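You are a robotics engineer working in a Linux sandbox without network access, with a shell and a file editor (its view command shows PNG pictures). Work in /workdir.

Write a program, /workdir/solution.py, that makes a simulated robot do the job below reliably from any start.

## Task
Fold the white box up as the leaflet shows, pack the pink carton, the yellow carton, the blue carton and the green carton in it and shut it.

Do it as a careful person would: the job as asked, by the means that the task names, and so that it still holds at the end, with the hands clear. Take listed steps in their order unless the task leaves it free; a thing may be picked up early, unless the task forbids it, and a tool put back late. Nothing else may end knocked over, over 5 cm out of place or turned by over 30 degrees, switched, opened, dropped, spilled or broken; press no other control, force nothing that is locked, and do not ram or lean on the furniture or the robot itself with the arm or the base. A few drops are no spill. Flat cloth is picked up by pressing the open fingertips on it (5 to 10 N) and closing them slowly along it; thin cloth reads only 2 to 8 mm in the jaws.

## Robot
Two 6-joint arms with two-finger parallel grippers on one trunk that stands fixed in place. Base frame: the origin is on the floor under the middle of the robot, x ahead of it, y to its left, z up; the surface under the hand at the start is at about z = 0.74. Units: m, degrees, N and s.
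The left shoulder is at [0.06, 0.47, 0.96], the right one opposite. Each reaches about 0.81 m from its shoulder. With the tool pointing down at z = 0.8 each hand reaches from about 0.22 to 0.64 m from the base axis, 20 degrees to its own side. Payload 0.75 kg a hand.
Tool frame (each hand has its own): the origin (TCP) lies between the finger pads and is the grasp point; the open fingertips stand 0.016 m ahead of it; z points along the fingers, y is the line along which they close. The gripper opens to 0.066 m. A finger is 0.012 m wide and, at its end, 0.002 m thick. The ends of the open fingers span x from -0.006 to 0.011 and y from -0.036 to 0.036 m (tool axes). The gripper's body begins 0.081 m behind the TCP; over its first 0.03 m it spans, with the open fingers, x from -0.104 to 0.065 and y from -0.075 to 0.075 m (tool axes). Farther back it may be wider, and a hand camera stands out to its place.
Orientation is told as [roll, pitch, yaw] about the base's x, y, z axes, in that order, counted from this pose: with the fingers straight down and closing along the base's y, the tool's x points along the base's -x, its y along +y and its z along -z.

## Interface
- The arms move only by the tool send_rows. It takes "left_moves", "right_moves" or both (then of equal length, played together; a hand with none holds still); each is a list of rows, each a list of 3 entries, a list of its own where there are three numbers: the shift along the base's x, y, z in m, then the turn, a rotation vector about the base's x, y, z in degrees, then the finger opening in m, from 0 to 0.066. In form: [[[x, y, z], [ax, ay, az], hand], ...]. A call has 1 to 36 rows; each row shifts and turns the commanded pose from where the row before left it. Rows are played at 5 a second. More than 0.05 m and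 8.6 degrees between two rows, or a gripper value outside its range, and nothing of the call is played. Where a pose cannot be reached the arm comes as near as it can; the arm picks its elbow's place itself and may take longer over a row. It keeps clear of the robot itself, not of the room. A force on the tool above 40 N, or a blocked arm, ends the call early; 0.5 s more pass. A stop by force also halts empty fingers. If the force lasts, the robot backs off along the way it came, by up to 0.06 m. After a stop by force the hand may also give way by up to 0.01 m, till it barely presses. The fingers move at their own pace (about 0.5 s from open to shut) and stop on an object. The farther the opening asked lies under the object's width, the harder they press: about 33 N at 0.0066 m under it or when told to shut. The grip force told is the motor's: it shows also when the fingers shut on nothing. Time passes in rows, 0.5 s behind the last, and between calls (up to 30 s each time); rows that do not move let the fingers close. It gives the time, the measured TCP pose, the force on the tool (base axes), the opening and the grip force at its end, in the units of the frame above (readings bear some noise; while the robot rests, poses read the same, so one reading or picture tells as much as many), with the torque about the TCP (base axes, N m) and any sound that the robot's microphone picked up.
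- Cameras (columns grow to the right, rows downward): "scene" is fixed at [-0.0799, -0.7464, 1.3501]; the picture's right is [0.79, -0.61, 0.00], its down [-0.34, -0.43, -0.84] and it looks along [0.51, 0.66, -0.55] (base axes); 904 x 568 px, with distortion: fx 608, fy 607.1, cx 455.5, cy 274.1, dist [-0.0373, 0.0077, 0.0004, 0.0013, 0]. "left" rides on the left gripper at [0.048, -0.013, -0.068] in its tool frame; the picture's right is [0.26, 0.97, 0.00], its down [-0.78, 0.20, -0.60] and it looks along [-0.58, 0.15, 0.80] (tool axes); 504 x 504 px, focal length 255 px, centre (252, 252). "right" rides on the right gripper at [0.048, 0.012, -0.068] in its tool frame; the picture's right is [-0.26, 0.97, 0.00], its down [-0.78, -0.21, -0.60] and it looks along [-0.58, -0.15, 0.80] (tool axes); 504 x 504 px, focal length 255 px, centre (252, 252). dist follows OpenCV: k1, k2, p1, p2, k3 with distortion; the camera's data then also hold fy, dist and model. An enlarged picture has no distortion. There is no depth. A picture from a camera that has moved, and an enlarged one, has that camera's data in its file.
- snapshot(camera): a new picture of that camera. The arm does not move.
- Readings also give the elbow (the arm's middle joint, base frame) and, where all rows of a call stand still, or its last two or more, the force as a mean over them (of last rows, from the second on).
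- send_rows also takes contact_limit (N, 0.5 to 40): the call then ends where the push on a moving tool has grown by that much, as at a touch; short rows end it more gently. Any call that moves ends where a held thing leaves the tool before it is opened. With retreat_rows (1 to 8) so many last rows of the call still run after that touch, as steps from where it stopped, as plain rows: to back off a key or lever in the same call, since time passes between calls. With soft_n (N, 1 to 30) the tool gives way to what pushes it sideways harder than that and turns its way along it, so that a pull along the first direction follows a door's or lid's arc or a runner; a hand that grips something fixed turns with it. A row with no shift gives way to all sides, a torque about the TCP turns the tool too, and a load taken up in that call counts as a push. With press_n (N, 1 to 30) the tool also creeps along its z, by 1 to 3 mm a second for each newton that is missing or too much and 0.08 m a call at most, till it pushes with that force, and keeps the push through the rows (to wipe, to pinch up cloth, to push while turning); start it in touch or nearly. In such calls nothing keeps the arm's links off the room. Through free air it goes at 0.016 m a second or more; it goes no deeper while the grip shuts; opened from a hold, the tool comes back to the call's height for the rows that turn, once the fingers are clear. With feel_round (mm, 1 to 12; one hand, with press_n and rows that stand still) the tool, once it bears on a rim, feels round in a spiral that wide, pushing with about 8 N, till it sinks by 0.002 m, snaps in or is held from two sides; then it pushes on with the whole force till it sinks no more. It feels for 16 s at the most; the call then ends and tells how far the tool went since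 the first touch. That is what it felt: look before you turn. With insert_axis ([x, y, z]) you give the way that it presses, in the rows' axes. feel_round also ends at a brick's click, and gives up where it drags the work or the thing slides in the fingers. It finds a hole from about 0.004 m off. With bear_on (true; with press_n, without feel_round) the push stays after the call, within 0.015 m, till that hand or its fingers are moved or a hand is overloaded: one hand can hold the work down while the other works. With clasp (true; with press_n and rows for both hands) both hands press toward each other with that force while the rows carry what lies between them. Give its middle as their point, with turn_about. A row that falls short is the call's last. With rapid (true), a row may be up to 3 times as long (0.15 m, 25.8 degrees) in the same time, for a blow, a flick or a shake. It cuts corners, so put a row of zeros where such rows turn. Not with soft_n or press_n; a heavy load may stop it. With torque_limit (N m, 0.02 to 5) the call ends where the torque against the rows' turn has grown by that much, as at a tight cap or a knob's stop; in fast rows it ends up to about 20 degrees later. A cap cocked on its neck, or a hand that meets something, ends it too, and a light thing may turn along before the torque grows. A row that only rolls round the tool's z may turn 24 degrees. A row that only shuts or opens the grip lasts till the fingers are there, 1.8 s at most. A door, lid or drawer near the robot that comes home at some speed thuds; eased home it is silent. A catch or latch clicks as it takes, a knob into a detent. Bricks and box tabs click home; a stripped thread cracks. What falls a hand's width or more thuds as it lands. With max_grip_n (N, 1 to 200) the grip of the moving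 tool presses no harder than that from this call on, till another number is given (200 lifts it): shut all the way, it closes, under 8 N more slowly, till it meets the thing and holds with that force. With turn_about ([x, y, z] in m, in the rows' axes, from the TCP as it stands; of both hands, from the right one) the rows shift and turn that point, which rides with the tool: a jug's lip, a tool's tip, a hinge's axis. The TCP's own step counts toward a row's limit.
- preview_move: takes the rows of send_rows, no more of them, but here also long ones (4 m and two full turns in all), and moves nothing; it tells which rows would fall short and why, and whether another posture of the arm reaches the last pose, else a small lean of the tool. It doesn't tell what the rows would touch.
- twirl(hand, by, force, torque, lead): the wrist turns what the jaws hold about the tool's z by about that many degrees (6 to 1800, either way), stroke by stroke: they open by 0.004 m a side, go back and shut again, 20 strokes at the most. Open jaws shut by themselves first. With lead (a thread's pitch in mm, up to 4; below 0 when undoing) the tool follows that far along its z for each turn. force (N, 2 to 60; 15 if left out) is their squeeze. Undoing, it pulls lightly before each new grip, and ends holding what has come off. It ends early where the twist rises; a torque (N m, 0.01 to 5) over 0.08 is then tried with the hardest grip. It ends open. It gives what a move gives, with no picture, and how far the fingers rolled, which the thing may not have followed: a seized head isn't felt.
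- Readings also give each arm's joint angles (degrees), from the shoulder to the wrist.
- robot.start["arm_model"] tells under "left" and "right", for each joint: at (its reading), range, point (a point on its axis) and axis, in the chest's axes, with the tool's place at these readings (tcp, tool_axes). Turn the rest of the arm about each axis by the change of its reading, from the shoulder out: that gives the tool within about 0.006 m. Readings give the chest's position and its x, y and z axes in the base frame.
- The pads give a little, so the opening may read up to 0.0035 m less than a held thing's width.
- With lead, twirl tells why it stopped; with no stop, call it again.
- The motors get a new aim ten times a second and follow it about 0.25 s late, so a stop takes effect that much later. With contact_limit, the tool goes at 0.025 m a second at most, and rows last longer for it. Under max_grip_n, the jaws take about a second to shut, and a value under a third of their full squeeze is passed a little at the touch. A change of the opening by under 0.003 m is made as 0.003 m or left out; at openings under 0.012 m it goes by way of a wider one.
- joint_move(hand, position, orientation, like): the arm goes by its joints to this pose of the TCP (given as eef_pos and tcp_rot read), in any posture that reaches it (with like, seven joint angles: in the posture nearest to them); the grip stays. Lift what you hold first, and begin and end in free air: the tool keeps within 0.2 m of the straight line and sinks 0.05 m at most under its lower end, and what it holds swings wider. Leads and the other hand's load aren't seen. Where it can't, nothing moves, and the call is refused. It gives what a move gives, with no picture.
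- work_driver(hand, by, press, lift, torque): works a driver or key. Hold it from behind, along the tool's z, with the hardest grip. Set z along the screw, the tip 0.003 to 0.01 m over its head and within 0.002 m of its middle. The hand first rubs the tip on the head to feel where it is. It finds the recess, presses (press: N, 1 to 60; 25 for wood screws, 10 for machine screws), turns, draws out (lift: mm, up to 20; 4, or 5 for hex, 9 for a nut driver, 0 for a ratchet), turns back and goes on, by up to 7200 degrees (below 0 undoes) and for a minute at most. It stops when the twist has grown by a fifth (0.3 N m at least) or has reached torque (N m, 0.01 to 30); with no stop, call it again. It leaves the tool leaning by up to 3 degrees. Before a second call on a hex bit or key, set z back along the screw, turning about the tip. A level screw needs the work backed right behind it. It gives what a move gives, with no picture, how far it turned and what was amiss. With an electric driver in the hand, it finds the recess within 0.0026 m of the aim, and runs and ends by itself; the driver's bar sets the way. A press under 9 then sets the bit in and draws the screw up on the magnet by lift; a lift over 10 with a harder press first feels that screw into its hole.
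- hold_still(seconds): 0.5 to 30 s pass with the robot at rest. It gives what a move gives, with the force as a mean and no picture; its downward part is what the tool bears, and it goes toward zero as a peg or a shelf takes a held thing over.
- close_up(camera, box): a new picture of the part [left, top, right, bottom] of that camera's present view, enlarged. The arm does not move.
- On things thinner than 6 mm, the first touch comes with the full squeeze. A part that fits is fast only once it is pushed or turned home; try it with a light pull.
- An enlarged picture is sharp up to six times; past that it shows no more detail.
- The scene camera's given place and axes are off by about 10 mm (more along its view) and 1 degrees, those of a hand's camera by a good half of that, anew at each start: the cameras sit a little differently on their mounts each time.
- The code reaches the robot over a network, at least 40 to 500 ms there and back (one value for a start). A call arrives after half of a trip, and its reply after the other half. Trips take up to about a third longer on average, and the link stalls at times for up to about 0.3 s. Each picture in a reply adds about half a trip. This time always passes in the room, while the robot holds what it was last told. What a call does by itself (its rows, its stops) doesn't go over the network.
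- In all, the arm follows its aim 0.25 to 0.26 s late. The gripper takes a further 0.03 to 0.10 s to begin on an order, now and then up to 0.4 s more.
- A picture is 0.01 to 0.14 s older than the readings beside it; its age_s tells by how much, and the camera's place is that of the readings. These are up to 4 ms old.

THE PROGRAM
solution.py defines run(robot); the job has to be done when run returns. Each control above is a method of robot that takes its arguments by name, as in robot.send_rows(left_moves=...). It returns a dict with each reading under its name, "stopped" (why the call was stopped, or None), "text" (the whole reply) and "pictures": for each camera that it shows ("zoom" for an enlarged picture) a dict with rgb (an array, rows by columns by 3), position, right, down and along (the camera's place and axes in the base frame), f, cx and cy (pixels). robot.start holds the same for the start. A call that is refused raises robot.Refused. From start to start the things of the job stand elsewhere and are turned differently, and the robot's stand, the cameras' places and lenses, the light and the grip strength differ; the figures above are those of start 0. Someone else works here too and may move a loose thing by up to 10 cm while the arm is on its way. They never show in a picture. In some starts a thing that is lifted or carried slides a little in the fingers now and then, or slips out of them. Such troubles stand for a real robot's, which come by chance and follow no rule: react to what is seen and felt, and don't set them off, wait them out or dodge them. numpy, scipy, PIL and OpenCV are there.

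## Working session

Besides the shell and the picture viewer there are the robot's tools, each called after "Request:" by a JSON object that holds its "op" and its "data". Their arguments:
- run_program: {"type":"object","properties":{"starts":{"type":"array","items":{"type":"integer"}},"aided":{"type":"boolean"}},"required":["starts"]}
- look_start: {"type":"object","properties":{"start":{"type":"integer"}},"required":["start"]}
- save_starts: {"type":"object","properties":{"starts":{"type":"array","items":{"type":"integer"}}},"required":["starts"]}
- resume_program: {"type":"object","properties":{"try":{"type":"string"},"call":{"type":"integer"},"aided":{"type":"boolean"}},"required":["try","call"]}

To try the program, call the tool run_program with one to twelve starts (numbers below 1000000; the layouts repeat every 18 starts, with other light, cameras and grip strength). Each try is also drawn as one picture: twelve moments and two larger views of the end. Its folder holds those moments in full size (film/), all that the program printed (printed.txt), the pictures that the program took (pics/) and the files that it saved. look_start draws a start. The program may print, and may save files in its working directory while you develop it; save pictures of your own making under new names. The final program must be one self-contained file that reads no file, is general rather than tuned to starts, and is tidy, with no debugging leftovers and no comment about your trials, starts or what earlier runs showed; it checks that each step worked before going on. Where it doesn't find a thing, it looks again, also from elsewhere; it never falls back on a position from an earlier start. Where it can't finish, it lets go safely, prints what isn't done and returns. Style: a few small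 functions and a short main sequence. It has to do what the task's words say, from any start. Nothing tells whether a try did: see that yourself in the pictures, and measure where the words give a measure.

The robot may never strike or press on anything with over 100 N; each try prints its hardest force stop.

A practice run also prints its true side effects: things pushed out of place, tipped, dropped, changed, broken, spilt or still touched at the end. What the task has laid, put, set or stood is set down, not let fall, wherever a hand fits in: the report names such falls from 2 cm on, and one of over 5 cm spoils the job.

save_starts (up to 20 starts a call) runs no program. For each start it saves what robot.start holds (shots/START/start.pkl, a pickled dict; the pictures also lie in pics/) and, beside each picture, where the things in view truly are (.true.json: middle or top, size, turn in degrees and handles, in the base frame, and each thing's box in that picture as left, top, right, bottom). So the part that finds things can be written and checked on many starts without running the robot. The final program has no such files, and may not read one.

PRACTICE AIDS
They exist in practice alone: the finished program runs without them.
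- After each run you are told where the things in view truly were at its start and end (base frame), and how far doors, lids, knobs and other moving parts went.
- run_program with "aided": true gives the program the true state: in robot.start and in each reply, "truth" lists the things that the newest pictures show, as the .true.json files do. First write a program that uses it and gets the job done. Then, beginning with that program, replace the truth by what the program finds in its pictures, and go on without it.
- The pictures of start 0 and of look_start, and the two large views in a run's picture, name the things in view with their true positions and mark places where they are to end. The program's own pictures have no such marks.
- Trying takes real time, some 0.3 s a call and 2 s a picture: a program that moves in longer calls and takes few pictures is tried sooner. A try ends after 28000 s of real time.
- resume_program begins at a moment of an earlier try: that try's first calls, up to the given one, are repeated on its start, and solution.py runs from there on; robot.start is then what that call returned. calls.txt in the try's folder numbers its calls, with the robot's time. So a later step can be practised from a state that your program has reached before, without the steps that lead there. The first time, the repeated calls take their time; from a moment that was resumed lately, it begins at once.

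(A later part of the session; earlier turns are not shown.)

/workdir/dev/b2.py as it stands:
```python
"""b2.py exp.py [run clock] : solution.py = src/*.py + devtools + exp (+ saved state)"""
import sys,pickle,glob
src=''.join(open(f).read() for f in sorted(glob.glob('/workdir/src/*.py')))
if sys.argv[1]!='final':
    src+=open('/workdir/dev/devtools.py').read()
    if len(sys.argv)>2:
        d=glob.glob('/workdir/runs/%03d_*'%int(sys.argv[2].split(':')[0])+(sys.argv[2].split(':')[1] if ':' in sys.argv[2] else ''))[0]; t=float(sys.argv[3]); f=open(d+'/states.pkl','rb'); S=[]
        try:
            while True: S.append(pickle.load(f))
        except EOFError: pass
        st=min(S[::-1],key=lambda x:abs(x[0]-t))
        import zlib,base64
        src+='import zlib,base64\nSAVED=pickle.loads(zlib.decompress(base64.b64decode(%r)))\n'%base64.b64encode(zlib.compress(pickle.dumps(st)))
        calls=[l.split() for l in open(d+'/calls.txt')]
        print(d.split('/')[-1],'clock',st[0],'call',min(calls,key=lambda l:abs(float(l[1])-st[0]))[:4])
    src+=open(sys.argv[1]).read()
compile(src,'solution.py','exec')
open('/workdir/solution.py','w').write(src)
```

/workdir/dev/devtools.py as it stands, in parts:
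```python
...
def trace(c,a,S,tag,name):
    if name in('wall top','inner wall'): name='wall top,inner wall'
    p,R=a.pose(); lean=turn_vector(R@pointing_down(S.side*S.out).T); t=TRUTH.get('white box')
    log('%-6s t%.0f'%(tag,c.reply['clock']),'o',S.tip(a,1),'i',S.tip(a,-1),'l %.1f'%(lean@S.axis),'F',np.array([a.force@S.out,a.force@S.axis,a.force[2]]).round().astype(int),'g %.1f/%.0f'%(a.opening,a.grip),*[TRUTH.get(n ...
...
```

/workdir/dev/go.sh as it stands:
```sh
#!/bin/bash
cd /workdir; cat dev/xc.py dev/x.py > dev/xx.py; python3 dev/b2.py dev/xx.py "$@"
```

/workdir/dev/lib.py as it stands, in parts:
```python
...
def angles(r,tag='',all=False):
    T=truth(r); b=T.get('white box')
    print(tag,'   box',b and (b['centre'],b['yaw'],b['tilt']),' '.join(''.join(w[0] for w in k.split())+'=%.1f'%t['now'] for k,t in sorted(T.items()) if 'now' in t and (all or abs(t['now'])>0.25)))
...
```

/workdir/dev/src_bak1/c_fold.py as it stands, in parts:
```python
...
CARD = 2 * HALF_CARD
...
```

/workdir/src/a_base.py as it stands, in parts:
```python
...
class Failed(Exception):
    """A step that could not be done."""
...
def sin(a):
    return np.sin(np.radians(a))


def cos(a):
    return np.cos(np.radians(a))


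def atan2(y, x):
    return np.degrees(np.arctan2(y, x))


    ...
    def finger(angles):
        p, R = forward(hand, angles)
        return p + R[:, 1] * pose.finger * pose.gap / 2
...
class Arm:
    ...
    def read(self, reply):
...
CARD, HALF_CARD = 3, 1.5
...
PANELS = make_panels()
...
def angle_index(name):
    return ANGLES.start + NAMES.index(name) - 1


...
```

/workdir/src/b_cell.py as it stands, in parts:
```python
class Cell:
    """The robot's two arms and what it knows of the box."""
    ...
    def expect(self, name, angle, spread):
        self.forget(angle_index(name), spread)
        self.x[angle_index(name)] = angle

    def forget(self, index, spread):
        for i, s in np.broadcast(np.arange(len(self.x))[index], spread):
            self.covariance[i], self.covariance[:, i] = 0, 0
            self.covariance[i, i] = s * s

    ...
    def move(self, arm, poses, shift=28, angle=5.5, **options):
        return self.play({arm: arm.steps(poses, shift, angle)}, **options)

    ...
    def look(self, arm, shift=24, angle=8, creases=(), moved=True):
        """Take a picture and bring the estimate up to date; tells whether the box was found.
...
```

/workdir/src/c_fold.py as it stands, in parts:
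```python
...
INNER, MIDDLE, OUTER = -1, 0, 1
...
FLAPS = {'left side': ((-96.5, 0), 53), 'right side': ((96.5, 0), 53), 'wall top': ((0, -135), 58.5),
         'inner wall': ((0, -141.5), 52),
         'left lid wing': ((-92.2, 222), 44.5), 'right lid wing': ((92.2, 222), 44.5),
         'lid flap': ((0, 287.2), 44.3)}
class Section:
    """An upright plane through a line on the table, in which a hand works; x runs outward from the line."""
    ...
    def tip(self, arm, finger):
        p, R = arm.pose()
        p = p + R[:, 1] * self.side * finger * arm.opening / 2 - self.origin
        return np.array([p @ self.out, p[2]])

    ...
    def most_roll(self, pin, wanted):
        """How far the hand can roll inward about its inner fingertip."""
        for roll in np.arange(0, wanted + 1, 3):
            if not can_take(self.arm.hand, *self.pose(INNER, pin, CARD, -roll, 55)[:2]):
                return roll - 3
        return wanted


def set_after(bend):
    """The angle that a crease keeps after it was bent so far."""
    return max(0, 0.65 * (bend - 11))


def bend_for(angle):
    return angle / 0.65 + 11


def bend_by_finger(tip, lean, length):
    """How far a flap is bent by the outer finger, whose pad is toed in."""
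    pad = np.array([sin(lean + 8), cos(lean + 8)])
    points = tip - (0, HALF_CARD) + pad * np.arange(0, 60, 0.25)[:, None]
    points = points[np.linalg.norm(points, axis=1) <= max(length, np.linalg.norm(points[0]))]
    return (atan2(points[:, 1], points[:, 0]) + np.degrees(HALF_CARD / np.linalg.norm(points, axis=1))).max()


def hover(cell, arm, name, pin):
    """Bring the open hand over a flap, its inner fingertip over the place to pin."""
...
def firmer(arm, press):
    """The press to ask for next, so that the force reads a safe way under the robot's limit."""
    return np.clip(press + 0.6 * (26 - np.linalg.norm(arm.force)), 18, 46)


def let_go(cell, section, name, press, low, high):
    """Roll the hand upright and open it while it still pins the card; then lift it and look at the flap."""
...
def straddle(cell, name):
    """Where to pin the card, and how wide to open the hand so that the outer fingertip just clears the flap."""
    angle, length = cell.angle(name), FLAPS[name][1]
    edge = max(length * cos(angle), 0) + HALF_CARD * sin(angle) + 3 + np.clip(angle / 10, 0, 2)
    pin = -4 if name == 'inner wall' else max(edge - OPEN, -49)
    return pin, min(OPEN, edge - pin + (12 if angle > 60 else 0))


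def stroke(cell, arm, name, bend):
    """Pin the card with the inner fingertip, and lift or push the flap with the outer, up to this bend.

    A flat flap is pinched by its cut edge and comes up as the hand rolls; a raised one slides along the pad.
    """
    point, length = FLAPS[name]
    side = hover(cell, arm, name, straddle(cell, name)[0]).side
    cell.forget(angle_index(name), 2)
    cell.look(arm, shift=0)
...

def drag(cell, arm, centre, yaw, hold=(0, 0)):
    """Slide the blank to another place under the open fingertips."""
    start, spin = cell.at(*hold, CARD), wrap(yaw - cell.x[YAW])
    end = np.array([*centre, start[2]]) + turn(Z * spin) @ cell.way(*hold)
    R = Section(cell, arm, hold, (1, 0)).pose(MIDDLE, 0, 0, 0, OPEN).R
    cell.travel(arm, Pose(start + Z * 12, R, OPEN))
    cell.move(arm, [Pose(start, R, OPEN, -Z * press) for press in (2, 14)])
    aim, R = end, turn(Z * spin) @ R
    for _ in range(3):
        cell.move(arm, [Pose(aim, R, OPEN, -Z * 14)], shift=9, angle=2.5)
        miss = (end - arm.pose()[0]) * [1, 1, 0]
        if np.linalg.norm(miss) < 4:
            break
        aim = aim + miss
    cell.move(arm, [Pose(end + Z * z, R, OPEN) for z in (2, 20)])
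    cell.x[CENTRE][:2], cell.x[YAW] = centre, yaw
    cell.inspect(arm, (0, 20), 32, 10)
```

Request:
{"op": "run_program", "data": {"starts": [1,5,6,7,9,12,14,17], "aided": true}}

```text
start 1: the program ran to its end; ended at 35 s after 19 calls; force stops 0; side effects: none; picture: runs/061_start1/film.png
truly, at the start (base frame, m): white box middle [0.271, -0.13, 0.741], turned 179.0 degrees; pink carton middle [0.499, 0.279, 0.76], turned 140.0 degrees; white box inside top [0.271, -0.132, 0.743], turned 179.0 degrees; yellow carton middle [0.416, 0.265, 0.76], turned 130.0 degrees; blue carton middle [0.404, 0.181, 0.76], turned 133.0 degrees; green carton middle [0.321, 0.168, 0.76], turned 143.0 degrees; white box front wall middle [0.272, -0.022, 0.741], turned to -0.0 degrees (shut 90.0, open 0.0); white box wall top middle [0.273, 0.008, 0.741], turned to -0.0 degrees (shut 90.0, open 0.0); white box inner wall middle [0.273, 0.037, 0.741], turned to -0.0 degrees (shut 90.0, open 0.0); white box left front ear middle [0.395, -0.024, 0.741], turned to -0.0 degrees (shut 90.0, open 0.0); white box left side middle [0.394, -0.131, 0.741], turned to 0.0 degrees (shut 90.0, open 0.0); white box right side middle [0.148, -0.129, 0.741], turned to 0.0 degrees (shut 90.0, open 0.0); white box back wall middle [0.27, -0.238, 0.741], turned to -0.0 degrees (shut 90.0, open 0.0); white box left back ear middle [0.393, -0.239, 0.741], turned to 0.0 degrees (shut 90.0, open 0.0); order board middle [0.417, 0.23, 0.744], turned 136.0 degrees; white box lid middle [0.269, -0.341, 0.741], turned to 0.0 degrees (shut 90.0, open 0.0)
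truly, at the end (base frame, m): white box middle [0.271, -0.13, 0.741], turned 179.0 degrees; pink carton middle [0.499, 0.279, 0.76], turned 140.0 degrees; white box inside top [0.271, -0.132, 0.743], turned 179.0 degrees; yellow carton middle [0.416, 0.265, 0.76], turned 130.0 degrees; blue carton middle [0.404, 0.181, 0.76], turned 133.0 degrees; green carton middle [0.321, 0.168, 0.76], turned 143.0 degrees; order board middle [0.417, 0.23, 0.744], turned 136.0 degrees; white box inner wall middle [0.273, 0.037, 0.741], turned to -0.0 degrees (shut 90.0, open 0.0); white box wall top middle [0.273, 0.008, 0.741], turned to -0.0 degrees (shut 90.0, open 0.0); white box lid middle [0.269, -0.341, 0.741], turned to 0.0 degrees (shut 90.0, open 0.0); white box front wall middle [0.272, -0.022, 0.741], turned to -0.0 degrees (shut 90.0, open 0.0); white box left front ear middle [0.395, -0.024, 0.741], turned to -0.0 degrees (shut 90.0, open 0.0); white box back wall middle [0.27, -0.238, 0.741], turned to -0.0 degrees (shut 90.0, open 0.0); white box left lid wing middle [0.382, -0.346, 0.741], turned to 0.0 degrees (shut 90.0, open 0.0); white box lid flap middle [0.268, -0.44, 0.741], turned to 0.0 degrees (shut 90.0, open 0.0); white box left back ear middle [0.393, -0.239, 0.741], turned to 0.0 degrees (shut 90.0, open 0.0)
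truly, parts that move: white box front wall turns from 90 (shut) to 0 (open) degrees: -0 at the start, -0 to -0 on the way, -0 at the end; white box wall top turns from 90 (shut) to 0 (open) degrees: -0 at the start, -0 to -0 on the way, -0 at the end; white box inner wall turns from 90 (shut) to 0 (open) degrees: -0 at the start, -0 to -0 on the way, -0 at the end; white box left front ear turns from 90 (shut) to 0 (open) degrees: -0 at the start, -0 to -0 on the way, -0 at the end; white box left side turns from 90 (shut) to 0 (open) degrees: 0 at the start, 0 to 0 on the way, 0 at the end; white box right side turns from 90 (shut) to 0 (open) degrees: 0 at the start, 0 to 0 on the way, 0 at the end; white box back wall turns from 90 (shut) to 0 (open) degrees: -0 at the start, -0 to -0 on the way, -0 at the end; white box left back ear turns from 90 (shut) to 0 (open) degrees: 0 at the start, 0 to 0 on the way, 0 at the end

start 5: the program ran to its end; ended at 54 s after 21 calls; force stops 0; side effects: none; picture: runs/061_start5/film.png
truly, at the start (base frame, m): white box middle [0.459, -0.268, 0.741], turned 19.0 degrees; pink carton middle [0.532, 0.088, 0.76], turned -11.0 degrees; white box inside top [0.458, -0.266, 0.743], turned 19.0 degrees; yellow carton middle [0.597, 0.141, 0.76], turned -21.0 degrees; green carton middle [0.632, 0.273, 0.76], turned -8.0 degrees; white box back wall middle [0.423, -0.166, 0.741], turned to -0.0 degrees (shut 90.0, open 0.0); white box left back ear middle [0.307, -0.207, 0.741], turned to 0.0 degrees (shut 90.0, open 0.0); white box lid middle [0.389, -0.069, 0.741], turned to 0.0 degrees (shut 90.0, open 0.0); white box left lid wing middle [0.281, -0.103, 0.741], turned to 0.0 degrees (shut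 90.0, open 0.0); white box left side middle [0.343, -0.309, 0.741], turned to 0.0 degrees (shut 90.0, open 0.0); white box right back ear middle [0.539, -0.126, 0.741], turned to 0.0 degrees (shut 90.0, open 0.0); white box right lid wing middle [0.494, -0.028, 0.741], turned to 0.0 degrees (shut 90.0, open 0.0); white box right side middle [0.575, -0.227, 0.741], turned to 0.0 degrees (shut 90.0, open 0.0); white box lid flap middle [0.356, 0.024, 0.741], turned to 0.0 degrees (shut 90.0, open 0.0); white box front wall middle [0.495, -0.37, 0.741], turned to -0.0 degrees (shut 90.0, open 0.0); white box left front ear middle [0.379, -0.41, 0.741], turned to -0.0 degrees (shut 90.0, open 0.0)
truly, at the end (base frame, m): white box middle [0.459, -0.268, 0.741], turned 19.0 degrees; pink carton middle [0.532, 0.088, 0.76], turned -11.0 degrees; white box inside top [0.458, -0.266, 0.743], turned 19.0 degrees; yellow carton middle [0.597, 0.141, 0.76], turned -21.0 degrees; blue carton middle [0.566, 0.22, 0.76], turned -18.0 degrees; green carton middle [0.632, 0.273, 0.76], turned -8.0 degrees; order board middle [0.579, 0.171, 0.744], turned -15.0 degrees; white box left side middle [0.343, -0.309, 0.741], turned to 0.0 degrees (shut 90.0, open 0.0); white box left front ear middle [0.379, -0.41, 0.741], turned to -0.0 degrees (shut 90.0, open 0.0); white box left back ear middle [0.307, -0.207, 0.741], turned to 0.0 degrees (shut 90.0, open 0.0); white box front wall middle [0.495, -0.37, 0.741], turned to -0.0 degrees (shut 90.0, open 0.0); white box back wall middle [0.423, -0.166, 0.741], turned to -0.0 degrees (shut 90.0, open 0.0); white box wall top middle [0.505, -0.398, 0.741], turned to -0.0 degrees (shut 90.0, open 0.0); white box inner wall middle [0.515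, -0.426, 0.741], turned to -0.0 degrees (shut 90.0, open 0.0); white box left lid wing middle [0.281, -0.103, 0.741], turned to 0.0 degrees (shut 90.0, open 0.0); white box lid middle [0.389, -0.069, 0.741], turned to 0.0 degrees (shut 90.0, open 0.0)
truly, parts that move: white box back wall turns from 90 (shut) to 0 (open) degrees: -0 at the start, -0 to -0 on the way, -0 at the end; white box left back ear turns from 90 (shut) to 0 (open) degrees: 0 at the start, 0 to 0 on the way, 0 at the end; white box lid turns from 90 (shut) to 0 (open) degrees: 0 at the start, 0 to 0 on the way, 0 at the end; white box left lid wing turns from 90 (shut) to 0 (open) degrees: 0 at the start, 0 to 0 on the way, 0 at the end; white box left side turns from 90 (shut) to 0 (open) degrees: 0 at the start, 0 to 0 on the way, 0 at the end; white box right back ear turns from 90 (shut) to 0 (open) degrees: 0 at the start, 0 to 0 on the way, 0 at the end; white box right lid wing turns from 90 (shut) to 0 (open) degrees: 0 at the start, 0 to 0 on the way, 0 at the end; white box right side turns from 90 (shut) to 0 (open) degrees: 0 at the start, 0 to 0 on the way, 0 at the end

start 6: the program ran to its end; ended at 42 s after 19 calls; force stops 0; side effects: none; picture: runs/061_start6/film.png
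truly, at the start (base frame, m): white box middle [0.382, -0.172, 0.741], turned 167.0 degrees; pink carton middle [0.387, 0.116, 0.76], turned 9.0 degrees; white box inside top [0.382, -0.173, 0.743], turned 167.0 degrees; yellow carton middle [0.431, 0.188, 0.76], turned -1.0 degrees; blue carton middle [0.376, 0.252, 0.76], turned 2.0 degrees; green carton middle [0.42, 0.323, 0.76], turned 12.0 degrees; white box right front ear middle [0.287, -0.039, 0.741], turned to -0.0 degrees (shut 90.0, open 0.0); white box front wall middle [0.407, -0.066, 0.741], turned to -0.0 degrees (shut 90.0, open 0.0); white box wall top middle [0.413, -0.037, 0.741], turned to -0.0 degrees (shut 90.0, open 0.0); white box inner wall middle [0.42, -0.009, 0.741], turned to -0.0 degrees (shut 90.0, open 0.0); white box right side middle [0.262, -0.144, 0.741], turned to 0.0 degrees (shut 90.0, open 0.0); white box left front ear middle [0.526, -0.095, 0.741], turned to -0.0 degrees (shut 90.0, open 0.0); order board middle [0.404, 0.21, 0.744], turned 5.0 degrees; white box left side middle [0.502, -0.2, 0.741], turned to 0.0 degrees (shut 90.0, open 0.0); white box right back ear middle [0.238, -0.249, 0.741], turned to 0.0 degrees (shut 90.0, open 0.0); white box back wall middle [0.358, -0.277, 0.741], turned to -0.0 degrees (shut 90.0, open 0.0)
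truly, at the end (base frame, m): white box middle [0.382, -0.172, 0.741], turned 167.0 degrees; pink carton middle [0.387, 0.116, 0.76], turned 9.0 degrees; white box inside top [0.382, -0.173, 0.743], turned 167.0 degrees; yellow carton middle [0.431, 0.188, 0.76], turned -1.0 degrees; blue carton middle [0.376, 0.252, 0.76], turned 2.0 degrees; green carton middle [0.42, 0.323, 0.76], turned 12.0 degrees; order board middle [0.404, 0.21, 0.744], turned 5.0 degrees; white box lid middle [0.335, -0.378, 0.741], turned to -0.0 degrees (shut 90.0, open 0.0); white box back wall middle [0.358, -0.277, 0.741], turned to -0.0 degrees (shut 90.0, open 0.0); white box right lid wing middle [0.224, -0.356, 0.741], turned to 0.0 degrees (shut 90.0, open 0.0); white box right back ear middle [0.238, -0.249, 0.741], turned to 0.0 degrees (shut 90.0, open 0.0); white box lid flap middle [0.312, -0.474, 0.741], turned to 0.0 degrees (shut 90.0, open 0.0); white box left lid wing middle [0.443, -0.406, 0.741], turned to 0.0 degrees (shut 90.0, open 0.0); white box left back ear middle [0.478, -0.304, 0.741], turned to 0.0 degrees (shut 90.0, open 0.0); white box right side middle [0.262, -0.144, 0.741], turned to 0.0 degrees (shut 90.0, open 0.0); white box left side middle [0.502, -0.2, 0.741], turned to 0.0 degrees (shut 90.0, open 0.0)
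truly, parts that move: white box right front ear turns from 90 (shut) to 0 (open) degrees: -0 at the start, -0 to -0 on the way, -0 at the end; white box front wall turns from 90 (shut) to 0 (open) degrees: -0 at the start, -0 to -0 on the way, -0 at the end; white box wall top turns from 90 (shut) to 0 (open) degrees: -0 at the start, -0 to -0 on the way, -0 at the end; white box inner wall turns from 90 (shut) to 0 (open) degrees: -0 at the start, -0 to -0 on the way, -0 at the end; white box right side turns from 90 (shut) to 0 (open) degrees: 0 at the start, 0 to 0 on the way, 0 at the end; white box left front ear turns from 90 (shut) to 0 (open) degrees: -0 at the start, -0 to -0 on the way, -0 at the end; white box left side turns from 90 (shut) to 0 (open) degrees: 0 at the start, 0 to 0 on the way, 0 at the end; white box right back ear turns from 90 (shut) to 0 (open) degrees: 0 at the start, 0 to 0 on the way, 0 at the end

start 7: the program ran to its end; ended at 41 s after 19 calls; force stops 0; side effects: none; picture: runs/061_start7/film.png
truly, at the start (base frame, m): white box middle [0.288, -0.178, 0.741], turned -165.0 degrees; pink carton middle [0.294, 0.178, 0.76], turned -41.0 degrees; white box inside top [0.289, -0.18, 0.743], turned -165.0 degrees; yellow carton middle [0.378, 0.19, 0.76], turned -51.0 degrees; blue carton middle [0.391, 0.274, 0.76], turned -48.0 degrees; green carton middle [0.474, 0.286, 0.76], turned -38.0 degrees; white box left front ear middle [0.379, -0.042, 0.741], turned to -0.0 degrees (shut 90.0, open 0.0); white box front wall middle [0.26, -0.073, 0.741], turned to -0.0 degrees (shut 90.0, open 0.0); white box wall top middle [0.253, -0.044, 0.741], turned to -0.0 degrees (shut 90.0, open 0.0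); white box left side middle [0.407, -0.146, 0.741], turned to 0.0 degrees (shut 90.0, open 0.0); order board middle [0.377, 0.225, 0.744], turned -45.0 degrees; white box inner wall middle [0.245, -0.016, 0.741], turned to -0.0 degrees (shut 90.0, open 0.0); white box left back ear middle [0.435, -0.25, 0.741], turned to 0.0 degrees (shut 90.0, open 0.0); white box back wall middle [0.316, -0.283, 0.741], turned to -0.0 degrees (shut 90.0, open 0.0); box leaflet middle [0.582, -0.233, 0.873], turned -90.0 degrees; white box left lid wing middle [0.452, -0.356, 0.741], turned to 0.0 degrees (shut 90.0, open 0.0)
truly, at the end (base frame, m): white box middle [0.288, -0.178, 0.741], turned -165.0 degrees; pink carton middle [0.294, 0.178, 0.76], turned -41.0 degrees; white box inside top [0.289, -0.18, 0.743], turned -165.0 degrees; yellow carton middle [0.378, 0.19, 0.76], turned -51.0 degrees; blue carton middle [0.391, 0.274, 0.76], turned -48.0 degrees; green carton middle [0.474, 0.286, 0.76], turned -38.0 degrees; order board middle [0.377, 0.225, 0.744], turned -45.0 degrees; white box back wall middle [0.316, -0.283, 0.741], turned to -0.0 degrees (shut 90.0, open 0.0); white box lid middle [0.342, -0.382, 0.741], turned to 0.0 degrees (shut 90.0, open 0.0); white box right back ear middle [0.197, -0.314, 0.741], turned to 0.0 degrees (shut 90.0, open 0.0); white box right lid wing middle [0.235, -0.414, 0.741], turned to 0.0 degrees (shut 90.0, open 0.0); white box left back ear middle [0.435, -0.25, 0.741], turned to 0.0 degrees (shut 90.0, open 0.0); white box left lid wing middle [0.452, -0.356, 0.741], turned to 0.0 degrees (shut 90.0, open 0.0); white box lid flap middle [0.368, -0.477, 0.741], turned to 0.0 degrees (shut 90.0, open 0.0); white box left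 side middle [0.407, -0.146, 0.741], turned to 0.0 degrees (shut 90.0, open 0.0); box leaflet middle [0.582, -0.233, 0.873], turned -90.0 degrees
truly, parts that move: white box left front ear turns from 90 (shut) to 0 (open) degrees: -0 at the start, -0 to -0 on the way, -0 at the end; white box front wall turns from 90 (shut) to 0 (open) degrees: -0 at the start, -0 to -0 on the way, -0 at the end; white box wall top turns from 90 (shut) to 0 (open) degrees: -0 at the start, -0 to -0 on the way, -0 at the end; white box left side turns from 90 (shut) to 0 (open) degrees: 0 at the start, 0 to 0 on the way, 0 at the end; white box inner wall turns from 90 (shut) to 0 (open) degrees: -0 at the start, -0 to -0 on the way, -0 at the end; white box left back ear turns from 90 (shut) to 0 (open) degrees: 0 at the start, 0 to 0 on the way, 0 at the end; white box back wall turns from 90 (shut) to 0 (open) degrees: -0 at the start, -0 to -0 on the way, -0 at the end; white box left lid wing turns from 90 (shut) to 0 (open) degrees: 0 at the start, 0 to 0 on the way, 0 at the end

start 9: the program ran to its end; ended at 36 s after 19 calls; force stops 0; side effects: none; picture: runs/061_start9/film.png
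truly, at the start (base frame, m): white box middle [0.271, -0.126, 0.741], turned 163.0 degrees; pink carton middle [0.518, 0.299, 0.76], turned 118.0 degrees; white box inside top [0.27, -0.127, 0.743], turned 163.0 degrees; yellow carton middle [0.435, 0.316, 0.76], turned 108.0 degrees; blue carton middle [0.394, 0.243, 0.76], turned 111.0 degrees; green carton middle [0.311, 0.261, 0.76], turned 121.0 degrees; order board middle [0.423, 0.284, 0.744], turned 114.0 degrees; white box front wall middle [0.302, -0.022, 0.741], turned to -0.0 degrees (shut 90.0, open 0.0); white box wall top middle [0.31, 0.007, 0.741], turned to -0.0 degrees (shut 90.0, open 0.0); white box inner wall middle [0.319, 0.035, 0.741], turned to -0.0 degrees (shut 90.0, open 0.0); white box right front ear middle [0.184, 0.013, 0.741], turned to -0.0 degrees (shut 90.0, open 0.0); white box left front ear middle [0.419, -0.058, 0.741], turned to -0.0 degrees (shut 90.0, open 0.0); white box right side middle [0.153, -0.09, 0.741], turned to -0.0 degrees (shut 90.0, open 0.0); white box left side middle [0.388, -0.161, 0.741], turned to 0.0 degrees (shut 90.0, open 0.0); white box back wall middle [0.239, -0.229, 0.741], turned to -0.0 degrees (shut 90.0, open 0.0); white box left back ear middle [0.357, -0.264, 0.741], turned to 0.0 degrees (shut 90.0, open 0.0)
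truly, at the end (base frame, m): white box middle [0.271, -0.126, 0.741], turned 163.0 degrees; pink carton middle [0.518, 0.299, 0.76], turned 118.0 degrees; white box inside top [0.27, -0.127, 0.743], turned 163.0 degrees; yellow carton middle [0.435, 0.316, 0.76], turned 108.0 degrees; blue carton middle [0.394, 0.243, 0.76], turned 111.0 degrees; green carton middle [0.311, 0.261, 0.76], turned 121.0 degrees; order board middle [0.423, 0.284, 0.744], turned 114.0 degrees; white box left lid wing middle [0.316, -0.363, 0.741], turned to 0.0 degrees (shut 90.0, open 0.0); white box left back ear middle [0.357, -0.264, 0.741], turned to 0.0 degrees (shut 90.0, open 0.0); white box lid middle [0.21, -0.328, 0.741], turned to -0.0 degrees (shut 90.0, open 0.0); white box inner wall middle [0.319, 0.035, 0.741], turned to -0.0 degrees (shut 90.0, open 0.0); white box back wall middle [0.239, -0.229, 0.741], turned to -0.0 degrees (shut 90.0, open 0.0); white box lid flap middle [0.181, -0.422, 0.741], turned to 0.0 degrees (shut 90.0, open 0.0); white box wall top middle [0.31, 0.007, 0.741], turned to -0.0 degrees (shut 90.0, open 0.0); white box left side middle [0.388, -0.161, 0.741], turned to 0.0 degrees (shut 90.0, open 0.0); white box right front ear middle [0.184, 0.013, 0.741], turned to -0.0 degrees (shut 90.0, open 0.0)
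truly, parts that move: white box front wall turns from 90 (shut) to 0 (open) degrees: -0 at the start, -0 to -0 on the way, -0 at the end; white box wall top turns from 90 (shut) to 0 (open) degrees: -0 at the start, -0 to -0 on the way, -0 at the end; white box inner wall turns from 90 (shut) to 0 (open) degrees: -0 at the start, -0 to -0 on the way, -0 at the end; white box right front ear turns from 90 (shut) to 0 (open) degrees: -0 at the start, -0 to -0 on the way, -0 at the end; white box left front ear turns from 90 (shut) to 0 (open) degrees: -0 at the start, -0 to -0 on the way, -0 at the end; white box right side turns from 90 (shut) to 0 (open) degrees: -0 at the start, -0 to -0 on the way, -0 at the end; white box left side turns from 90 (shut) to 0 (open) degrees: 0 at the start, 0 to 0 on the way, 0 at the end; white box back wall turns from 90 (shut) to 0 (open) degrees: -0 at the start, -0 to -0 on the way, -0 at the end

start 12: the program ran to its end; ended at 39 s after 19 calls; force stops 0; side effects: none; picture: runs/061_start12/film.png
truly, at the start (base frame, m): white box middle [0.391, -0.272, 0.741], turned -170.0 degrees; pink carton middle [0.608, 0.052, 0.76], turned 94.0 degrees; white box inside top [0.391, -0.274, 0.743], turned -170.0 degrees; yellow carton middle [0.54, 0.103, 0.76], turned 84.0 degrees; blue carton middle [0.472, 0.053, 0.76], turned 87.0 degrees; green carton middle [0.404, 0.103, 0.76], turned 97.0 degrees; white box right side middle [0.27, -0.294, 0.741], turned to 0.0 degrees (shut 90.0, open 0.0); white box front wall middle [0.372, -0.166, 0.741], turned to -0.0 degrees (shut 90.0, open 0.0); white box wall top middle [0.366, -0.136, 0.741], turned to -0.0 degrees (shut 90.0, open 0.0); white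 box back wall middle [0.41, -0.379, 0.741], turned to -0.0 degrees (shut 90.0, open 0.0); white box right front ear middle [0.251, -0.188, 0.741], turned to -0.0 degrees (shut 90.0, open 0.0); white box left side middle [0.512, -0.25, 0.741], turned to 0.0 degrees (shut 90.0, open 0.0); white box inner wall middle [0.361, -0.107, 0.741], turned to -0.0 degrees (shut 90.0, open 0.0); white box right back ear middle [0.289, -0.4, 0.741], turned to 0.0 degrees (shut 90.0, open 0.0); white box left front ear middle [0.493, -0.144, 0.741], turned to -0.0 degrees (shut 90.0, open 0.0); white box left back ear middle [0.531, -0.356, 0.741], turned to 0.0 degrees (shut 90.0, open 0.0)
truly, at the end (base frame, m): white box middle [0.391, -0.272, 0.741], turned -170.0 degrees; pink carton middle [0.608, 0.052, 0.76], turned 94.0 degrees; white box inside top [0.391, -0.274, 0.743], turned -170.0 degrees; yellow carton middle [0.54, 0.103, 0.76], turned 84.0 degrees; blue carton middle [0.472, 0.053, 0.76], turned 87.0 degrees; green carton middle [0.404, 0.103, 0.76], turned 97.0 degrees; order board middle [0.516, 0.078, 0.744], turned 90.0 degrees; white box right side middle [0.27, -0.294, 0.741], turned to 0.0 degrees (shut 90.0, open 0.0); white box right back ear middle [0.289, -0.4, 0.741], turned to 0.0 degrees (shut 90.0, open 0.0); white box back wall middle [0.41, -0.379, 0.741], turned to -0.0 degrees (shut 90.0, open 0.0); white box inner wall middle [0.361, -0.107, 0.741], turned to -0.0 degrees (shut 90.0, open 0.0); white box right front ear middle [0.251, -0.188, 0.741], turned to -0.0 degrees (shut 90.0, open 0.0); white box right lid wing middle [0.319, -0.503, 0.741], turned to 0.0 degrees (shut 90.0, open 0.0); white box wall top middle [0.366, -0.136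, 0.741], turned to -0.0 degrees (shut 90.0, open 0.0); white box front wall middle [0.372, -0.166, 0.741], turned to -0.0 degrees (shut 90.0, open 0.0); white box lid middle [0.429, -0.48, 0.741], turned to 0.0 degrees (shut 90.0, open 0.0)
truly, parts that move: white box right side turns from 90 (shut) to 0 (open) degrees: 0 at the start, 0 to 0 on the way, 0 at the end; white box front wall turns from 90 (shut) to 0 (open) degrees: -0 at the start, -0 to -0 on the way, -0 at the end; white box wall top turns from 90 (shut) to 0 (open) degrees: -0 at the start, -0 to -0 on the way, -0 at the end; white box back wall turns from 90 (shut) to 0 (open) degrees: -0 at the start, -0 to -0 on the way, -0 at the end; white box right front ear turns from 90 (shut) to 0 (open) degrees: -0 at the start, -0 to -0 on the way, -0 at the end; white box left side turns from 90 (shut) to 0 (open) degrees: 0 at the start, 0 to 0 on the way, 0 at the end; white box inner wall turns from 90 (shut) to 0 (open) degrees: -0 at the start, -0 to -0 on the way, -0 at the end; white box right back ear turns from 90 (shut) to 0 (open) degrees: 0 at the start, 0 to 0 on the way, 0 at the end

start 14: the program ran to its end; ended at 38 s after 19 calls; force stops 0; side effects: none; picture: runs/061_start14/film.png
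truly, at the start (base frame, m): white box middle [0.281, -0.232, 0.741], turned 174.0 degrees; pink carton middle [0.298, 0.085, 0.76], turned 6.0 degrees; white box inside top [0.281, -0.234, 0.743], turned 174.0 degrees; yellow carton middle [0.346, 0.155, 0.76], turned -4.0 degrees; blue carton middle [0.294, 0.221, 0.76], turned -1.0 degrees; green carton middle [0.342, 0.291, 0.76], turned 9.0 degrees; order board middle [0.32, 0.178, 0.744], turned 2.0 degrees; white box inner wall middle [0.299, -0.065, 0.741], turned to -0.0 degrees (shut 90.0, open 0.0); white box wall top middle [0.296, -0.095, 0.741], turned to -0.0 degrees (shut 90.0, open 0.0); white box front wall middle [0.293, -0.124, 0.741], turned to -0.0 degrees (shut 90.0, open 0.0); white box right front ear middle [0.17, -0.112, 0.741], turned to -0.0 degrees (shut 90.0, open 0.0); white box left front ear middle [0.415, -0.138, 0.741], turned to -0.0 degrees (shut 90.0, open 0.0); white box right side middle [0.159, -0.219, 0.741], turned to 0.0 degrees (shut 90.0, open 0.0); white box left side middle [0.404, -0.245, 0.741], turned to 0.0 degrees (shut 90.0, open 0.0); white box back wall middle [0.269, -0.34, 0.741], turned to -0.0 degrees (shut 90.0, open 0.0); box leaflet middle [0.595, -0.21, 0.873], turned -93.0 degrees
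truly, at the end (base frame, m): white box middle [0.281, -0.232, 0.741], turned 174.0 degrees; pink carton middle [0.298, 0.085, 0.76], turned 6.0 degrees; white box inside top [0.281, -0.234, 0.743], turned 174.0 degrees; yellow carton middle [0.346, 0.155, 0.76], turned -4.0 degrees; blue carton middle [0.294, 0.221, 0.76], turned -1.0 degrees; green carton middle [0.342, 0.291, 0.76], turned 9.0 degrees; order board middle [0.32, 0.178, 0.744], turned 2.0 degrees; white box back wall middle [0.269, -0.34, 0.741], turned to -0.0 degrees (shut 90.0, open 0.0); white box left back ear middle [0.392, -0.352, 0.741], turned to 0.0 degrees (shut 90.0, open 0.0); white box lid middle [0.258, -0.442, 0.741], turned to 0.0 degrees (shut 90.0, open 0.0); white box left side middle [0.404, -0.245, 0.741], turned to 0.0 degrees (shut 90.0, open 0.0); white box left lid wing middle [0.37, -0.457, 0.741], turned to 0.0 degrees (shut 90.0, open 0.0); white box right side middle [0.159, -0.219, 0.741], turned to 0.0 degrees (shut 90.0, open 0.0); white box front wall middle [0.293, -0.124, 0.741], turned to -0.0 degrees (shut 90.0, open 0.0); white box lid flap middle [0.248, -0.54, 0.741], turned to 0.0 degrees (shut 90.0, open 0.0); white box left front ear middle [0.415, -0.138, 0.741], turned to -0.0 degrees (shut 90.0, open 0.0)
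truly, parts that move: white box inner wall turns from 90 (shut) to 0 (open) degrees: -0 at the start, -0 to -0 on the way, -0 at the end; white box wall top turns from 90 (shut) to 0 (open) degrees: -0 at the start, -0 to -0 on the way, -0 at the end; white box front wall turns from 90 (shut) to 0 (open) degrees: -0 at the start, -0 to -0 on the way, -0 at the end; white box right front ear turns from 90 (shut) to 0 (open) degrees: -0 at the start, -0 to -0 on the way, -0 at the end; white box left front ear turns from 90 (shut) to 0 (open) degrees: -0 at the start, -0 to -0 on the way, -0 at the end; white box right side turns from 90 (shut) to 0 (open) degrees: 0 at the start, 0 to 0 on the way, 0 at the end; white box left side turns from 90 (shut) to 0 (open) degrees: 0 at the start, 0 to 0 on the way, 0 at the end; white box back wall turns from 90 (shut) to 0 (open) degrees: -0 at the start, -0 to -0 on the way, -0 at the end

start 17: the program ran to its end; ended at 33 s after 19 calls; force stops 0; side effects: none; picture: runs/061_start17/film.png
truly, at the start (base frame, m): white box middle [0.42, -0.116, 0.741], turned 164.0 degrees; pink carton middle [0.524, 0.198, 0.76], turned -60.0 degrees; white box inside top [0.419, -0.117, 0.743], turned 164.0 degrees; yellow carton middle [0.607, 0.183, 0.76], turned -70.0 degrees; blue carton middle [0.646, 0.258, 0.76], turned -67.0 degrees; green carton middle [0.729, 0.243, 0.76], turned -57.0 degrees; white box right side middle [0.302, -0.081, 0.741], turned to -0.0 degrees (shut 90.0, open 0.0); white box right front ear middle [0.332, 0.022, 0.741], turned to -0.0 degrees (shut 90.0, open 0.0); white box front wall middle [0.45, -0.012, 0.741], turned to -0.0 degrees (shut 90.0, open 0.0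); white box wall top middle [0.459, 0.017, 0.741], turned to -0.0 degrees (shut 90.0, open 0.0); white box right back ear middle [0.272, -0.184, 0.741], turned to 0.0 degrees (shut 90.0, open 0.0); white box inner wall middle [0.467, 0.045, 0.741], turned to -0.0 degrees (shut 90.0, open 0.0); white box back wall middle [0.389, -0.22, 0.741], turned to -0.0 degrees (shut 90.0, open 0.0); white box left side middle [0.538, -0.15, 0.741], turned to 0.0 degrees (shut 90.0, open 0.0); white box left front ear middle [0.568, -0.047, 0.741], turned to -0.0 degrees (shut 90.0, open 0.0); white box right lid wing middle [0.252, -0.29, 0.741], turned to 0.0 degrees (shut 90.0, open 0.0)
truly, at the end (base frame, m): white box middle [0.42, -0.116, 0.741], turned 164.0 degrees; pink carton middle [0.524, 0.198, 0.76], turned -60.0 degrees; white box inside top [0.419, -0.117, 0.743], turned 164.0 degrees; yellow carton middle [0.607, 0.183, 0.76], turned -70.0 degrees; blue carton middle [0.646, 0.258, 0.76], turned -67.0 degrees; green carton middle [0.729, 0.243, 0.76], turned -57.0 degrees; order board middle [0.617, 0.216, 0.744], turned -64.0 degrees; white box right lid wing middle [0.252, -0.29, 0.741], turned to 0.0 degrees (shut 90.0, open 0.0); white box lid middle [0.36, -0.318, 0.741], turned to -0.0 degrees (shut 90.0, open 0.0); white box lid flap middle [0.333, -0.413, 0.741], turned to 0.0 degrees (shut 90.0, open 0.0); white box back wall middle [0.389, -0.22, 0.741], turned to -0.0 degrees (shut 90.0, open 0.0); white box right back ear middle [0.272, -0.184, 0.741], turned to 0.0 degrees (shut 90.0, open 0.0); white box left lid wing middle [0.467, -0.353, 0.741], turned to 0.0 degrees (shut 90.0, open 0.0); white box inner wall middle [0.467, 0.045, 0.741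], turned to -0.0 degrees (shut 90.0, open 0.0); white box left back ear middle [0.508, -0.253, 0.741], turned to 0.0 degrees (shut 90.0, open 0.0); white box right side middle [0.302, -0.081, 0.741], turned to -0.0 degrees (shut 90.0, open 0.0)
truly, parts that move: white box right side turns from 90 (shut) to 0 (open) degrees: -0 at the start, -0 to -0 on the way, -0 at the end; white box right front ear turns from 90 (shut) to 0 (open) degrees: -0 at the start, -0 to -0 on the way, -0 at the end; white box front wall turns from 90 (shut) to 0 (open) degrees: -0 at the start, -0 to -0 on the way, -0 at the end; white box wall top turns from 90 (shut) to 0 (open) degrees: -0 at the start, -0 to -0 on the way, -0 at the end; white box right back ear turns from 90 (shut) to 0 (open) degrees: 0 at the start, 0 to 0 on the way, 0 at the end; white box inner wall turns from 90 (shut) to 0 (open) degrees: -0 at the start, -0 to -0 on the way, -0 at the end; white box back wall turns from 90 (shut) to 0 (open) degrees: -0 at the start, -0 to -0 on the way, -0 at the end; white box left side turns from 90 (shut) to 0 (open) degrees: 0 at the start, 0 to 0 on the way, 0 at the end
```

```bash
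cd /workdir; ls -la --time-style=full-iso runs/06[1-9]*/log.txt runs/06[1-9]*/solution.py | awk '{print $7,$9}'
```

```text
08:30:39.556175833 runs/061_start1/log.txt
08:30:10.955851287 runs/061_start1/solution.py
08:30:08.718064311 runs/061_start12/log.txt
08:29:37.192334650 runs/061_start12/solution.py
08:30:30.071834118 runs/061_start14/log.txt
08:30:00.194408979 runs/061_start14/solution.py
08:29:53.930141308 runs/061_start17/log.txt
08:29:29.814199780 runs/061_start17/solution.py
08:30:51.546143414 runs/061_start5/log.txt
08:30:11.665299515 runs/061_start5/solution.py
08:30:41.430998021 runs/061_start6/log.txt
08:30:11.347935244 runs/061_start6/solution.py
08:30:09.910216100 runs/061_start7/log.txt
08:29:37.519654570 runs/061_start7/solution.py
08:30:07.306319855 runs/061_start9/log.txt
08:29:37.979974143 runs/061_start9/solution.py
```

```bash
cd /workdir; python3 dev/lg.py 061 | cut -c1-110 | grep -v '^\[\|^$' | head -70
```

```text
061_start1
look1 r t6 ok 226/272 [280 -144 740 181] e [9.2 -14.4] 2 
look2 r t11 ok 156/177 [278 -142 740 179] e [7.9 -12.2] 0 
look3 r t17 ok 86/86 [282 -138 740 178] e [11.6 -8.2] -1 
look4 r t22 ok 163/195 [282 -139 740 177] e [11.4 -9.2] -1 
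061_start12
look1 r t6 ok 269/269 [401 -272 738 193] e [10.9 -0.] 3 
look2 r t11 FAIL 26/148 [404 -272 738 194] e [13.3 0.] 4 
look3 r t17 FAIL 41/85 [397 -274 738 193] e [6.9 -2.2] 3 
look4 r t22 FAIL 25/197 [403 -274 738 193] e [12.8 -2.6] 3 
061_start14
look1 r t6 ok 253/308 [281 -225 740 169] e [0.4 6.2] -4 
look2 r t12 ok 119/150 [289 -234 739 173] e [8. -2.] -1 
look3 r t18 ok 76/88 [287 -235 740 173] e [6.8 -3.1] -1 
look4 r t23 ok 169/193 [287 -235 740 172] e [6.5 -3.6] -1 
061_start17
look1 r t5 ok 240/240 [421 -106 740 169] e [1.4 9.2] 5 
look2 r t10 FAIL 99/181 [433 -107 740 165] e [13. 9.] 2 
look3 r t15 FAIL 45/94 [421 -108 741 165] e [1.6 7.8] 1 
look4 r t19 FAIL 94/197 [420 -107 740 168] e [0.3 8.7] 4 
061_start5
look1 r t6 ok 241/250 [465 -265 737 21] e [6.2 2.2] 2 
look2 r t19 ok 135/197 [462 -268 737 20] e [3.9 -0.9] 1 
look3 r t24 FAIL 0/90 [462 -268 737 20] e [3.9 -0.9] 1 
look4 r t35 FAIL 0/207 [462 -268 737 20] e [3.9 -0.9] 1 
061_start6
look1 r t5 ok 283/284 [380 -154 740 167] e [-1.4 17.8] 0 
look2 r t12 ok 176/183 [379 -158 740 168] e [-2.8 13.5] 2 
look3 r t18 FAIL 38/91 [375 -154 740 167] e [-6.2 17.2] 1 
look4 r t22 FAIL 61/192 [378 -159 740 168] e [-3.6 12.6] 2 
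061_start7
look1 r t5 ok 300/342 [294 -179 740 194] e [6.7 -1.5] -1 
look2 r t11 ok 170/171 [296 -181 740 194] e [8.9 -3.6] -1 
look3 r t17 ok 76/77 [298 -181 740 193] e [10.7 -3.3] -1 
look4 r t22 ok 170/186 [298 -182 740 193] e [10.7 -4.4] -1 
061_start9
REACH right 1 of 20 d595 [63.1 37.2 32.6 0.1 111.3 63.]
look1 r t6 FAIL 61/269 [243 -257 740 339] e [-27.5 -131.1] 177 
look2 r t11 FAIL 25/196 [359 -206 740 176] e [88.5 -80.3] 14 
look3 r t16 FAIL 11/78 [353 -182 740 186] e [82.2 -56.8] 24 
look4 r t21 FAIL 19/216 [364 -169 740 177] e [93.4 -43.2] 14 
```

```bash
cd /workdir && python3 - <<'E'
import re
s=open('src/c_fold.py').read()
a=s.index('def stroke('); b=s.index('def drag(')
s=s[:a]+'''def set_pin(cell, arm, name):
    """Set the open hand down astride a flap, its inner fingertip pressing on the card and its outer on the table."""
    point, length = FLAPS[name]
    side = hover(cell, arm, name, straddle(cell, name)[0]).side
    cell.forget(angle_index(name), 2)
    if not cell.look(arm, 0):
        cell.look(arm, 16, 4)
    section = Section(cell, arm, point, PANELS[name].outward, side)
    pin, gap = straddle(cell, name)
    cell.move(arm, [section.pose(INNER, pin, z, 2.8, gap) for z in (length * sin(min(cell.angle(name), 90)) + 15, 8)],
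              shift=12)
    cell.move(arm, [section.pose(INNER, pin, CARD, 2.8, gap, press) for press in (2, 30)])
    trace(cell, arm, section, 'press', cell.name)
    return section, section.tip(arm, INNER)[0]


def peel(cell, arm, name):
    """Pinch a flat flap by its cut edge, and roll the hand about the pin before the edge creeps off the finger."""
    section, pin = set_pin(cell, arm, name)
    angle, length, press = cell.angle(name), FLAPS[name][1], firmer(arm, 30)
    slope = atan2(length * sin(angle), length * cos(angle) - pin)

    def pinching(roll):
        gap = (np.sqrt(length ** 2 - (pin * sin(roll + slope)) ** 2) - pin * cos(roll + slope)) * cos(slope)
        return section.pose(INNER, pin, CARD, -roll, gap - 1 - roll / 30, press, 0, 6)

    rolls = np.arange(1, section.most_roll(pin, 45) + 1, 4)
    cell.move(arm, [pinching(roll) for roll in (-2.8, -2.8, -2.8, *rolls)], max_grip_n=10)
    trace(cell, arm, section, 'peel', cell.name)
    let_go(cell, section, name, press, angle - 8, 60)


def push_over(cell, arm, name, bend):
    """Push a raised flap with the outer finger's pad up to this bend, leaning the hand after it."""
    section, pin = set_pin(cell, arm, name)
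    angle, length, press, lean = cell.angle(name), FLAPS[name][1], 30, -2.8
    aim, roll, closed, reached = pin, section.most_roll(pin, 45 if pin > -40 else 27), 6, 0
    narrowest = max(0, (HALF_CARD * (1 + cos(bend)) - pin * sin(bend)) / sin(bend - roll))
    for _ in range(24):
        before, earlier, press = arm.opening, reached, min(40, firmer(arm, press))
        gap = max(before - (min(closed, 8) if closed > 2 else 0), narrowest)
        pose = section.pose(INNER, aim, CARD, -lean, gap, press, 0, min(8, gap - narrowest + 1 + arm.grip / 5))
        grip = 22 if reached > 115 else 9 if closed > 2 else np.clip(11 - lean / 5, 3, 9)
        if not cell.move(arm, [pose] * (2 if lean < 0 else 1), angle=2.5, max_grip_n=grip):
            break
        slip, closed = section.tip(arm, INNER)[0] - pin, before - arm.opening
        reached = bend_by_finger(section.tip(arm, OUTER) - (min(slip, 0), 0), -lean, length)
        if lean==roll: trace(cell, arm, section, 'sw%.0f/%.0f' % (reached, press), cell.name)
        if reached > bend - 1.5 or (lean == roll and closed < 1 and reached < earlier + 1):
            break
        if lean > 15 and arm.force @ section.out < 13:
            aim = np.clip(aim - 0.7 * slip, pin - 14, pin + 2)
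        lean = min(roll, max(lean, reached - 45) if closed > 2 else lean + 12)
    let_go(cell, section, name, press, angle - 8, max(angle, set_after(reached + 25)) + 8)
    return reached


def fold_flap(cell, arm, name, low, high, limit=172):
    """Fold a flap, by no more than `limit`, till it stays between these angles."""
    bend = min(bend_for((low + high) / 2), limit)
    for _ in range(9):
        if cell.angle(name) >= low:
            return
        if cell.angle(name) < 24:
            peel(cell, arm, name)
            continue
        reached = push_over(cell, arm, name, bend)
        if reached > limit - 4 and cell.angle(name) > low - 3:
            return
        if reached > bend - 5:
            bend = min(max(bend, reached + ((low + high) / 2 - cell.angle(name)) / 0.65), limit)
    raise Failed(f'the {name} does not stay folded')


'''+s[b:]
open('src/c_fold.py','w').write(s)
E
cat > dev/x.py <<'E'
def run(robot):
    c=Cell(robot); a=c.right
    c.expect('wall top',88,1); c.expect('inner wall',91,1)
    fold_flap(c,a,'left lid wing',96,104)
    fold_flap(c,a,'lid flap',96,104)
    drag(c,a,(360,-112),180)
    fold_flap(c,a,'right lid wing',96,104)
E
dev/go.sh 59 743
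```

```text
059_start15 clock 743.1 call ['469', '743.1', 's', 'send_rows']
```

Request:
{"op": "resume_program", "data": {"try": "059_start15", "call": 470, "aided": true}}

```text
start 15: the program crashed; ended at 928 s after 117 calls; force stops 3, the hardest at 56 N; side effects: none; picture: runs/062_start15/film.png
truly, at the start (base frame, m): white box middle [0.394, -0.181, 0.741], turned -177.0 degrees; pink carton middle [0.581, 0.222, 0.76], turned 115.0 degrees; white box inside top [0.394, -0.183, 0.743], turned -177.0 degrees; yellow carton middle [0.499, 0.244, 0.76], turned 105.0 degrees; blue carton middle [0.454, 0.173, 0.76], turned 108.0 degrees; green carton middle [0.372, 0.195, 0.76], turned 118.0 degrees; order board middle [0.486, 0.212, 0.744], turned 111.0 degrees; white box inner wall middle [0.385, -0.014, 0.741], turned to -0.0 degrees (shut 90.0, open 0.0); white box right front ear middle [0.266, -0.08, 0.741], turned to -0.0 degrees (shut 90.0, open 0.0); white box wall top middle [0.387, -0.043, 0.741], turned to -0.0 degrees (shut 90.0, open 0.0); white box front wall middle [0.388, -0.073, 0.741], turned to -0.0 degrees (shut 90.0, open 0.0); white box right side middle [0.271, -0.187, 0.741], turned to 0.0 degrees (shut 90.0, open 0.0); white box right back ear middle [0.277, -0.294, 0.741], turned to 0.0 degrees (shut 90.0, open 0.0); white box left front ear middle [0.511, -0.067, 0.741], turned to -0.0 degrees (shut 90.0, open 0.0); white box back wall middle [0.399, -0.289, 0.741], turned to -0.0 degrees (shut 90.0, open 0.0); white box left side middle [0.517, -0.175, 0.741], turned to 0.0 degrees (shut 90.0, open 0.0)
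truly, at the end (base frame, m): white box middle [0.286, -0.081, 0.742], turned 176.0 degrees; pink carton middle [0.581, 0.222, 0.76], turned 115.0 degrees; white box inside top [0.286, -0.083, 0.743], turned 176.0 degrees; yellow carton middle [0.499, 0.244, 0.76], turned 105.0 degrees; blue carton middle [0.454, 0.173, 0.76], turned 108.0 degrees; green carton middle [0.372, 0.195, 0.76], turned 118.0 degrees; white box lid flap middle [0.267, -0.368, 0.764], turned to 90.9 degrees (shut 90.0, open 0.0); white box lid middle [0.272, -0.292, 0.741], turned to 0.0 degrees (shut 90.0, open 0.0); white box left lid wing middle [0.361, -0.301, 0.762], turned to 97.8 degrees (shut 90.0, open 0.0); white box right lid wing middle [0.159, -0.288, 0.742], turned to 0.4 degrees (shut 90.0, open 0.0); white box right back ear middle [0.212, -0.164, 0.768], turned to 71.3 degrees (shut 90.0, open 0.0); white box back wall middle [0.279, -0.189, 0.742], turned to -0.0 degrees (shut 90.0, open 0.0); order board middle [0.486, 0.212, 0.744], turned 111.0 degrees; white box left back ear middle [0.349, -0.175, 0.768], turned to 68.5 degrees (shut 90.0, open 0.0); white box front wall middle [0.291, 0.0, 0.768], turned to 89.5 degrees (shut 90.0, open 0.0); white box inner wall middle [0.291, -0.007, 0.769], turned to 91.0 degrees (shut 90.0, open 0.0)
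truly, parts that move: white box inner wall turns from 90 (shut) to 0 (open) degrees: -0 at the start, -0 to 91 on the way, 91 at the end; white box right front ear turns from 90 (shut) to 0 (open) degrees: -0 at the start, -0 to -0 on the way, -0 at the end; white box wall top turns from 90 (shut) to 0 (open) degrees: -0 at the start, -0 to 88.3 on the way, 88.3 at the end; white box front wall turns from 90 (shut) to 0 (open) degrees: -0 at the start, -0 to 89.5 on the way, 89.5 at the end; white box right side turns from 90 (shut) to 0 (open) degrees: 0 at the start, 0 to 90.3 on the way, 90.3 at the end; white box right back ear turns from 90 (shut) to 0 (open) degrees: 0 at the start, 0 to 71.6 on the way, 71.3 at the end; white box left front ear turns from 90 (shut) to 0 (open) degrees: -0 at the start, -0 to -0 on the way, -0 at the end; white box back wall turns from 90 (shut) to 0 (open) degrees: -0 at the start, -0.1 to 0.6 on the way, -0 at the end
Traceback (most recent call last):
  File "solution.py", line 1049, in run
    fold_flap(c,a,'lid flap',96,104)
    ~~~~~~~~~^^^^^^^^^^^^^^^^^^^^^^^
  File "solution.py", line 807, in fold_flap
    reached = push_over(cell, arm, name, bend)
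  File "solution.py", line 794, in push_over
    let_go(cell, section, name, press, angle - 8, max(angle, set_after(reached + 25)) + 8)
    ~~~~~~^^^^^^^^^^^^^^^^^^^^^^^^^^^^^^^^^^^^^^^^^^^^^^^^^^^^^^^^^^^^^^^^^^^^^^^^^^^^^^^^
  File "solution.py", line 730, in let_go
    cell.inspect(arm, np.array(point) - 45 * np.array(PANELS[name].outward), creases=[(name, max(low, 0), high)])
    ~~~~~~~~~~~~^^^^^^^^^^^^^^^^^^^^^^^^^^^^^^^^^^^^^^^^^^^^^^^^^^^^^^^^^^^^^^^^^^^^^^^^^^^^^^^^^^^^^^^^^^^^^^^^^
  File "solution.py", line 644, in inspect
    raise Failed('the box is lost from sight')
<run_path>.Failed: the box is lost from sight
```

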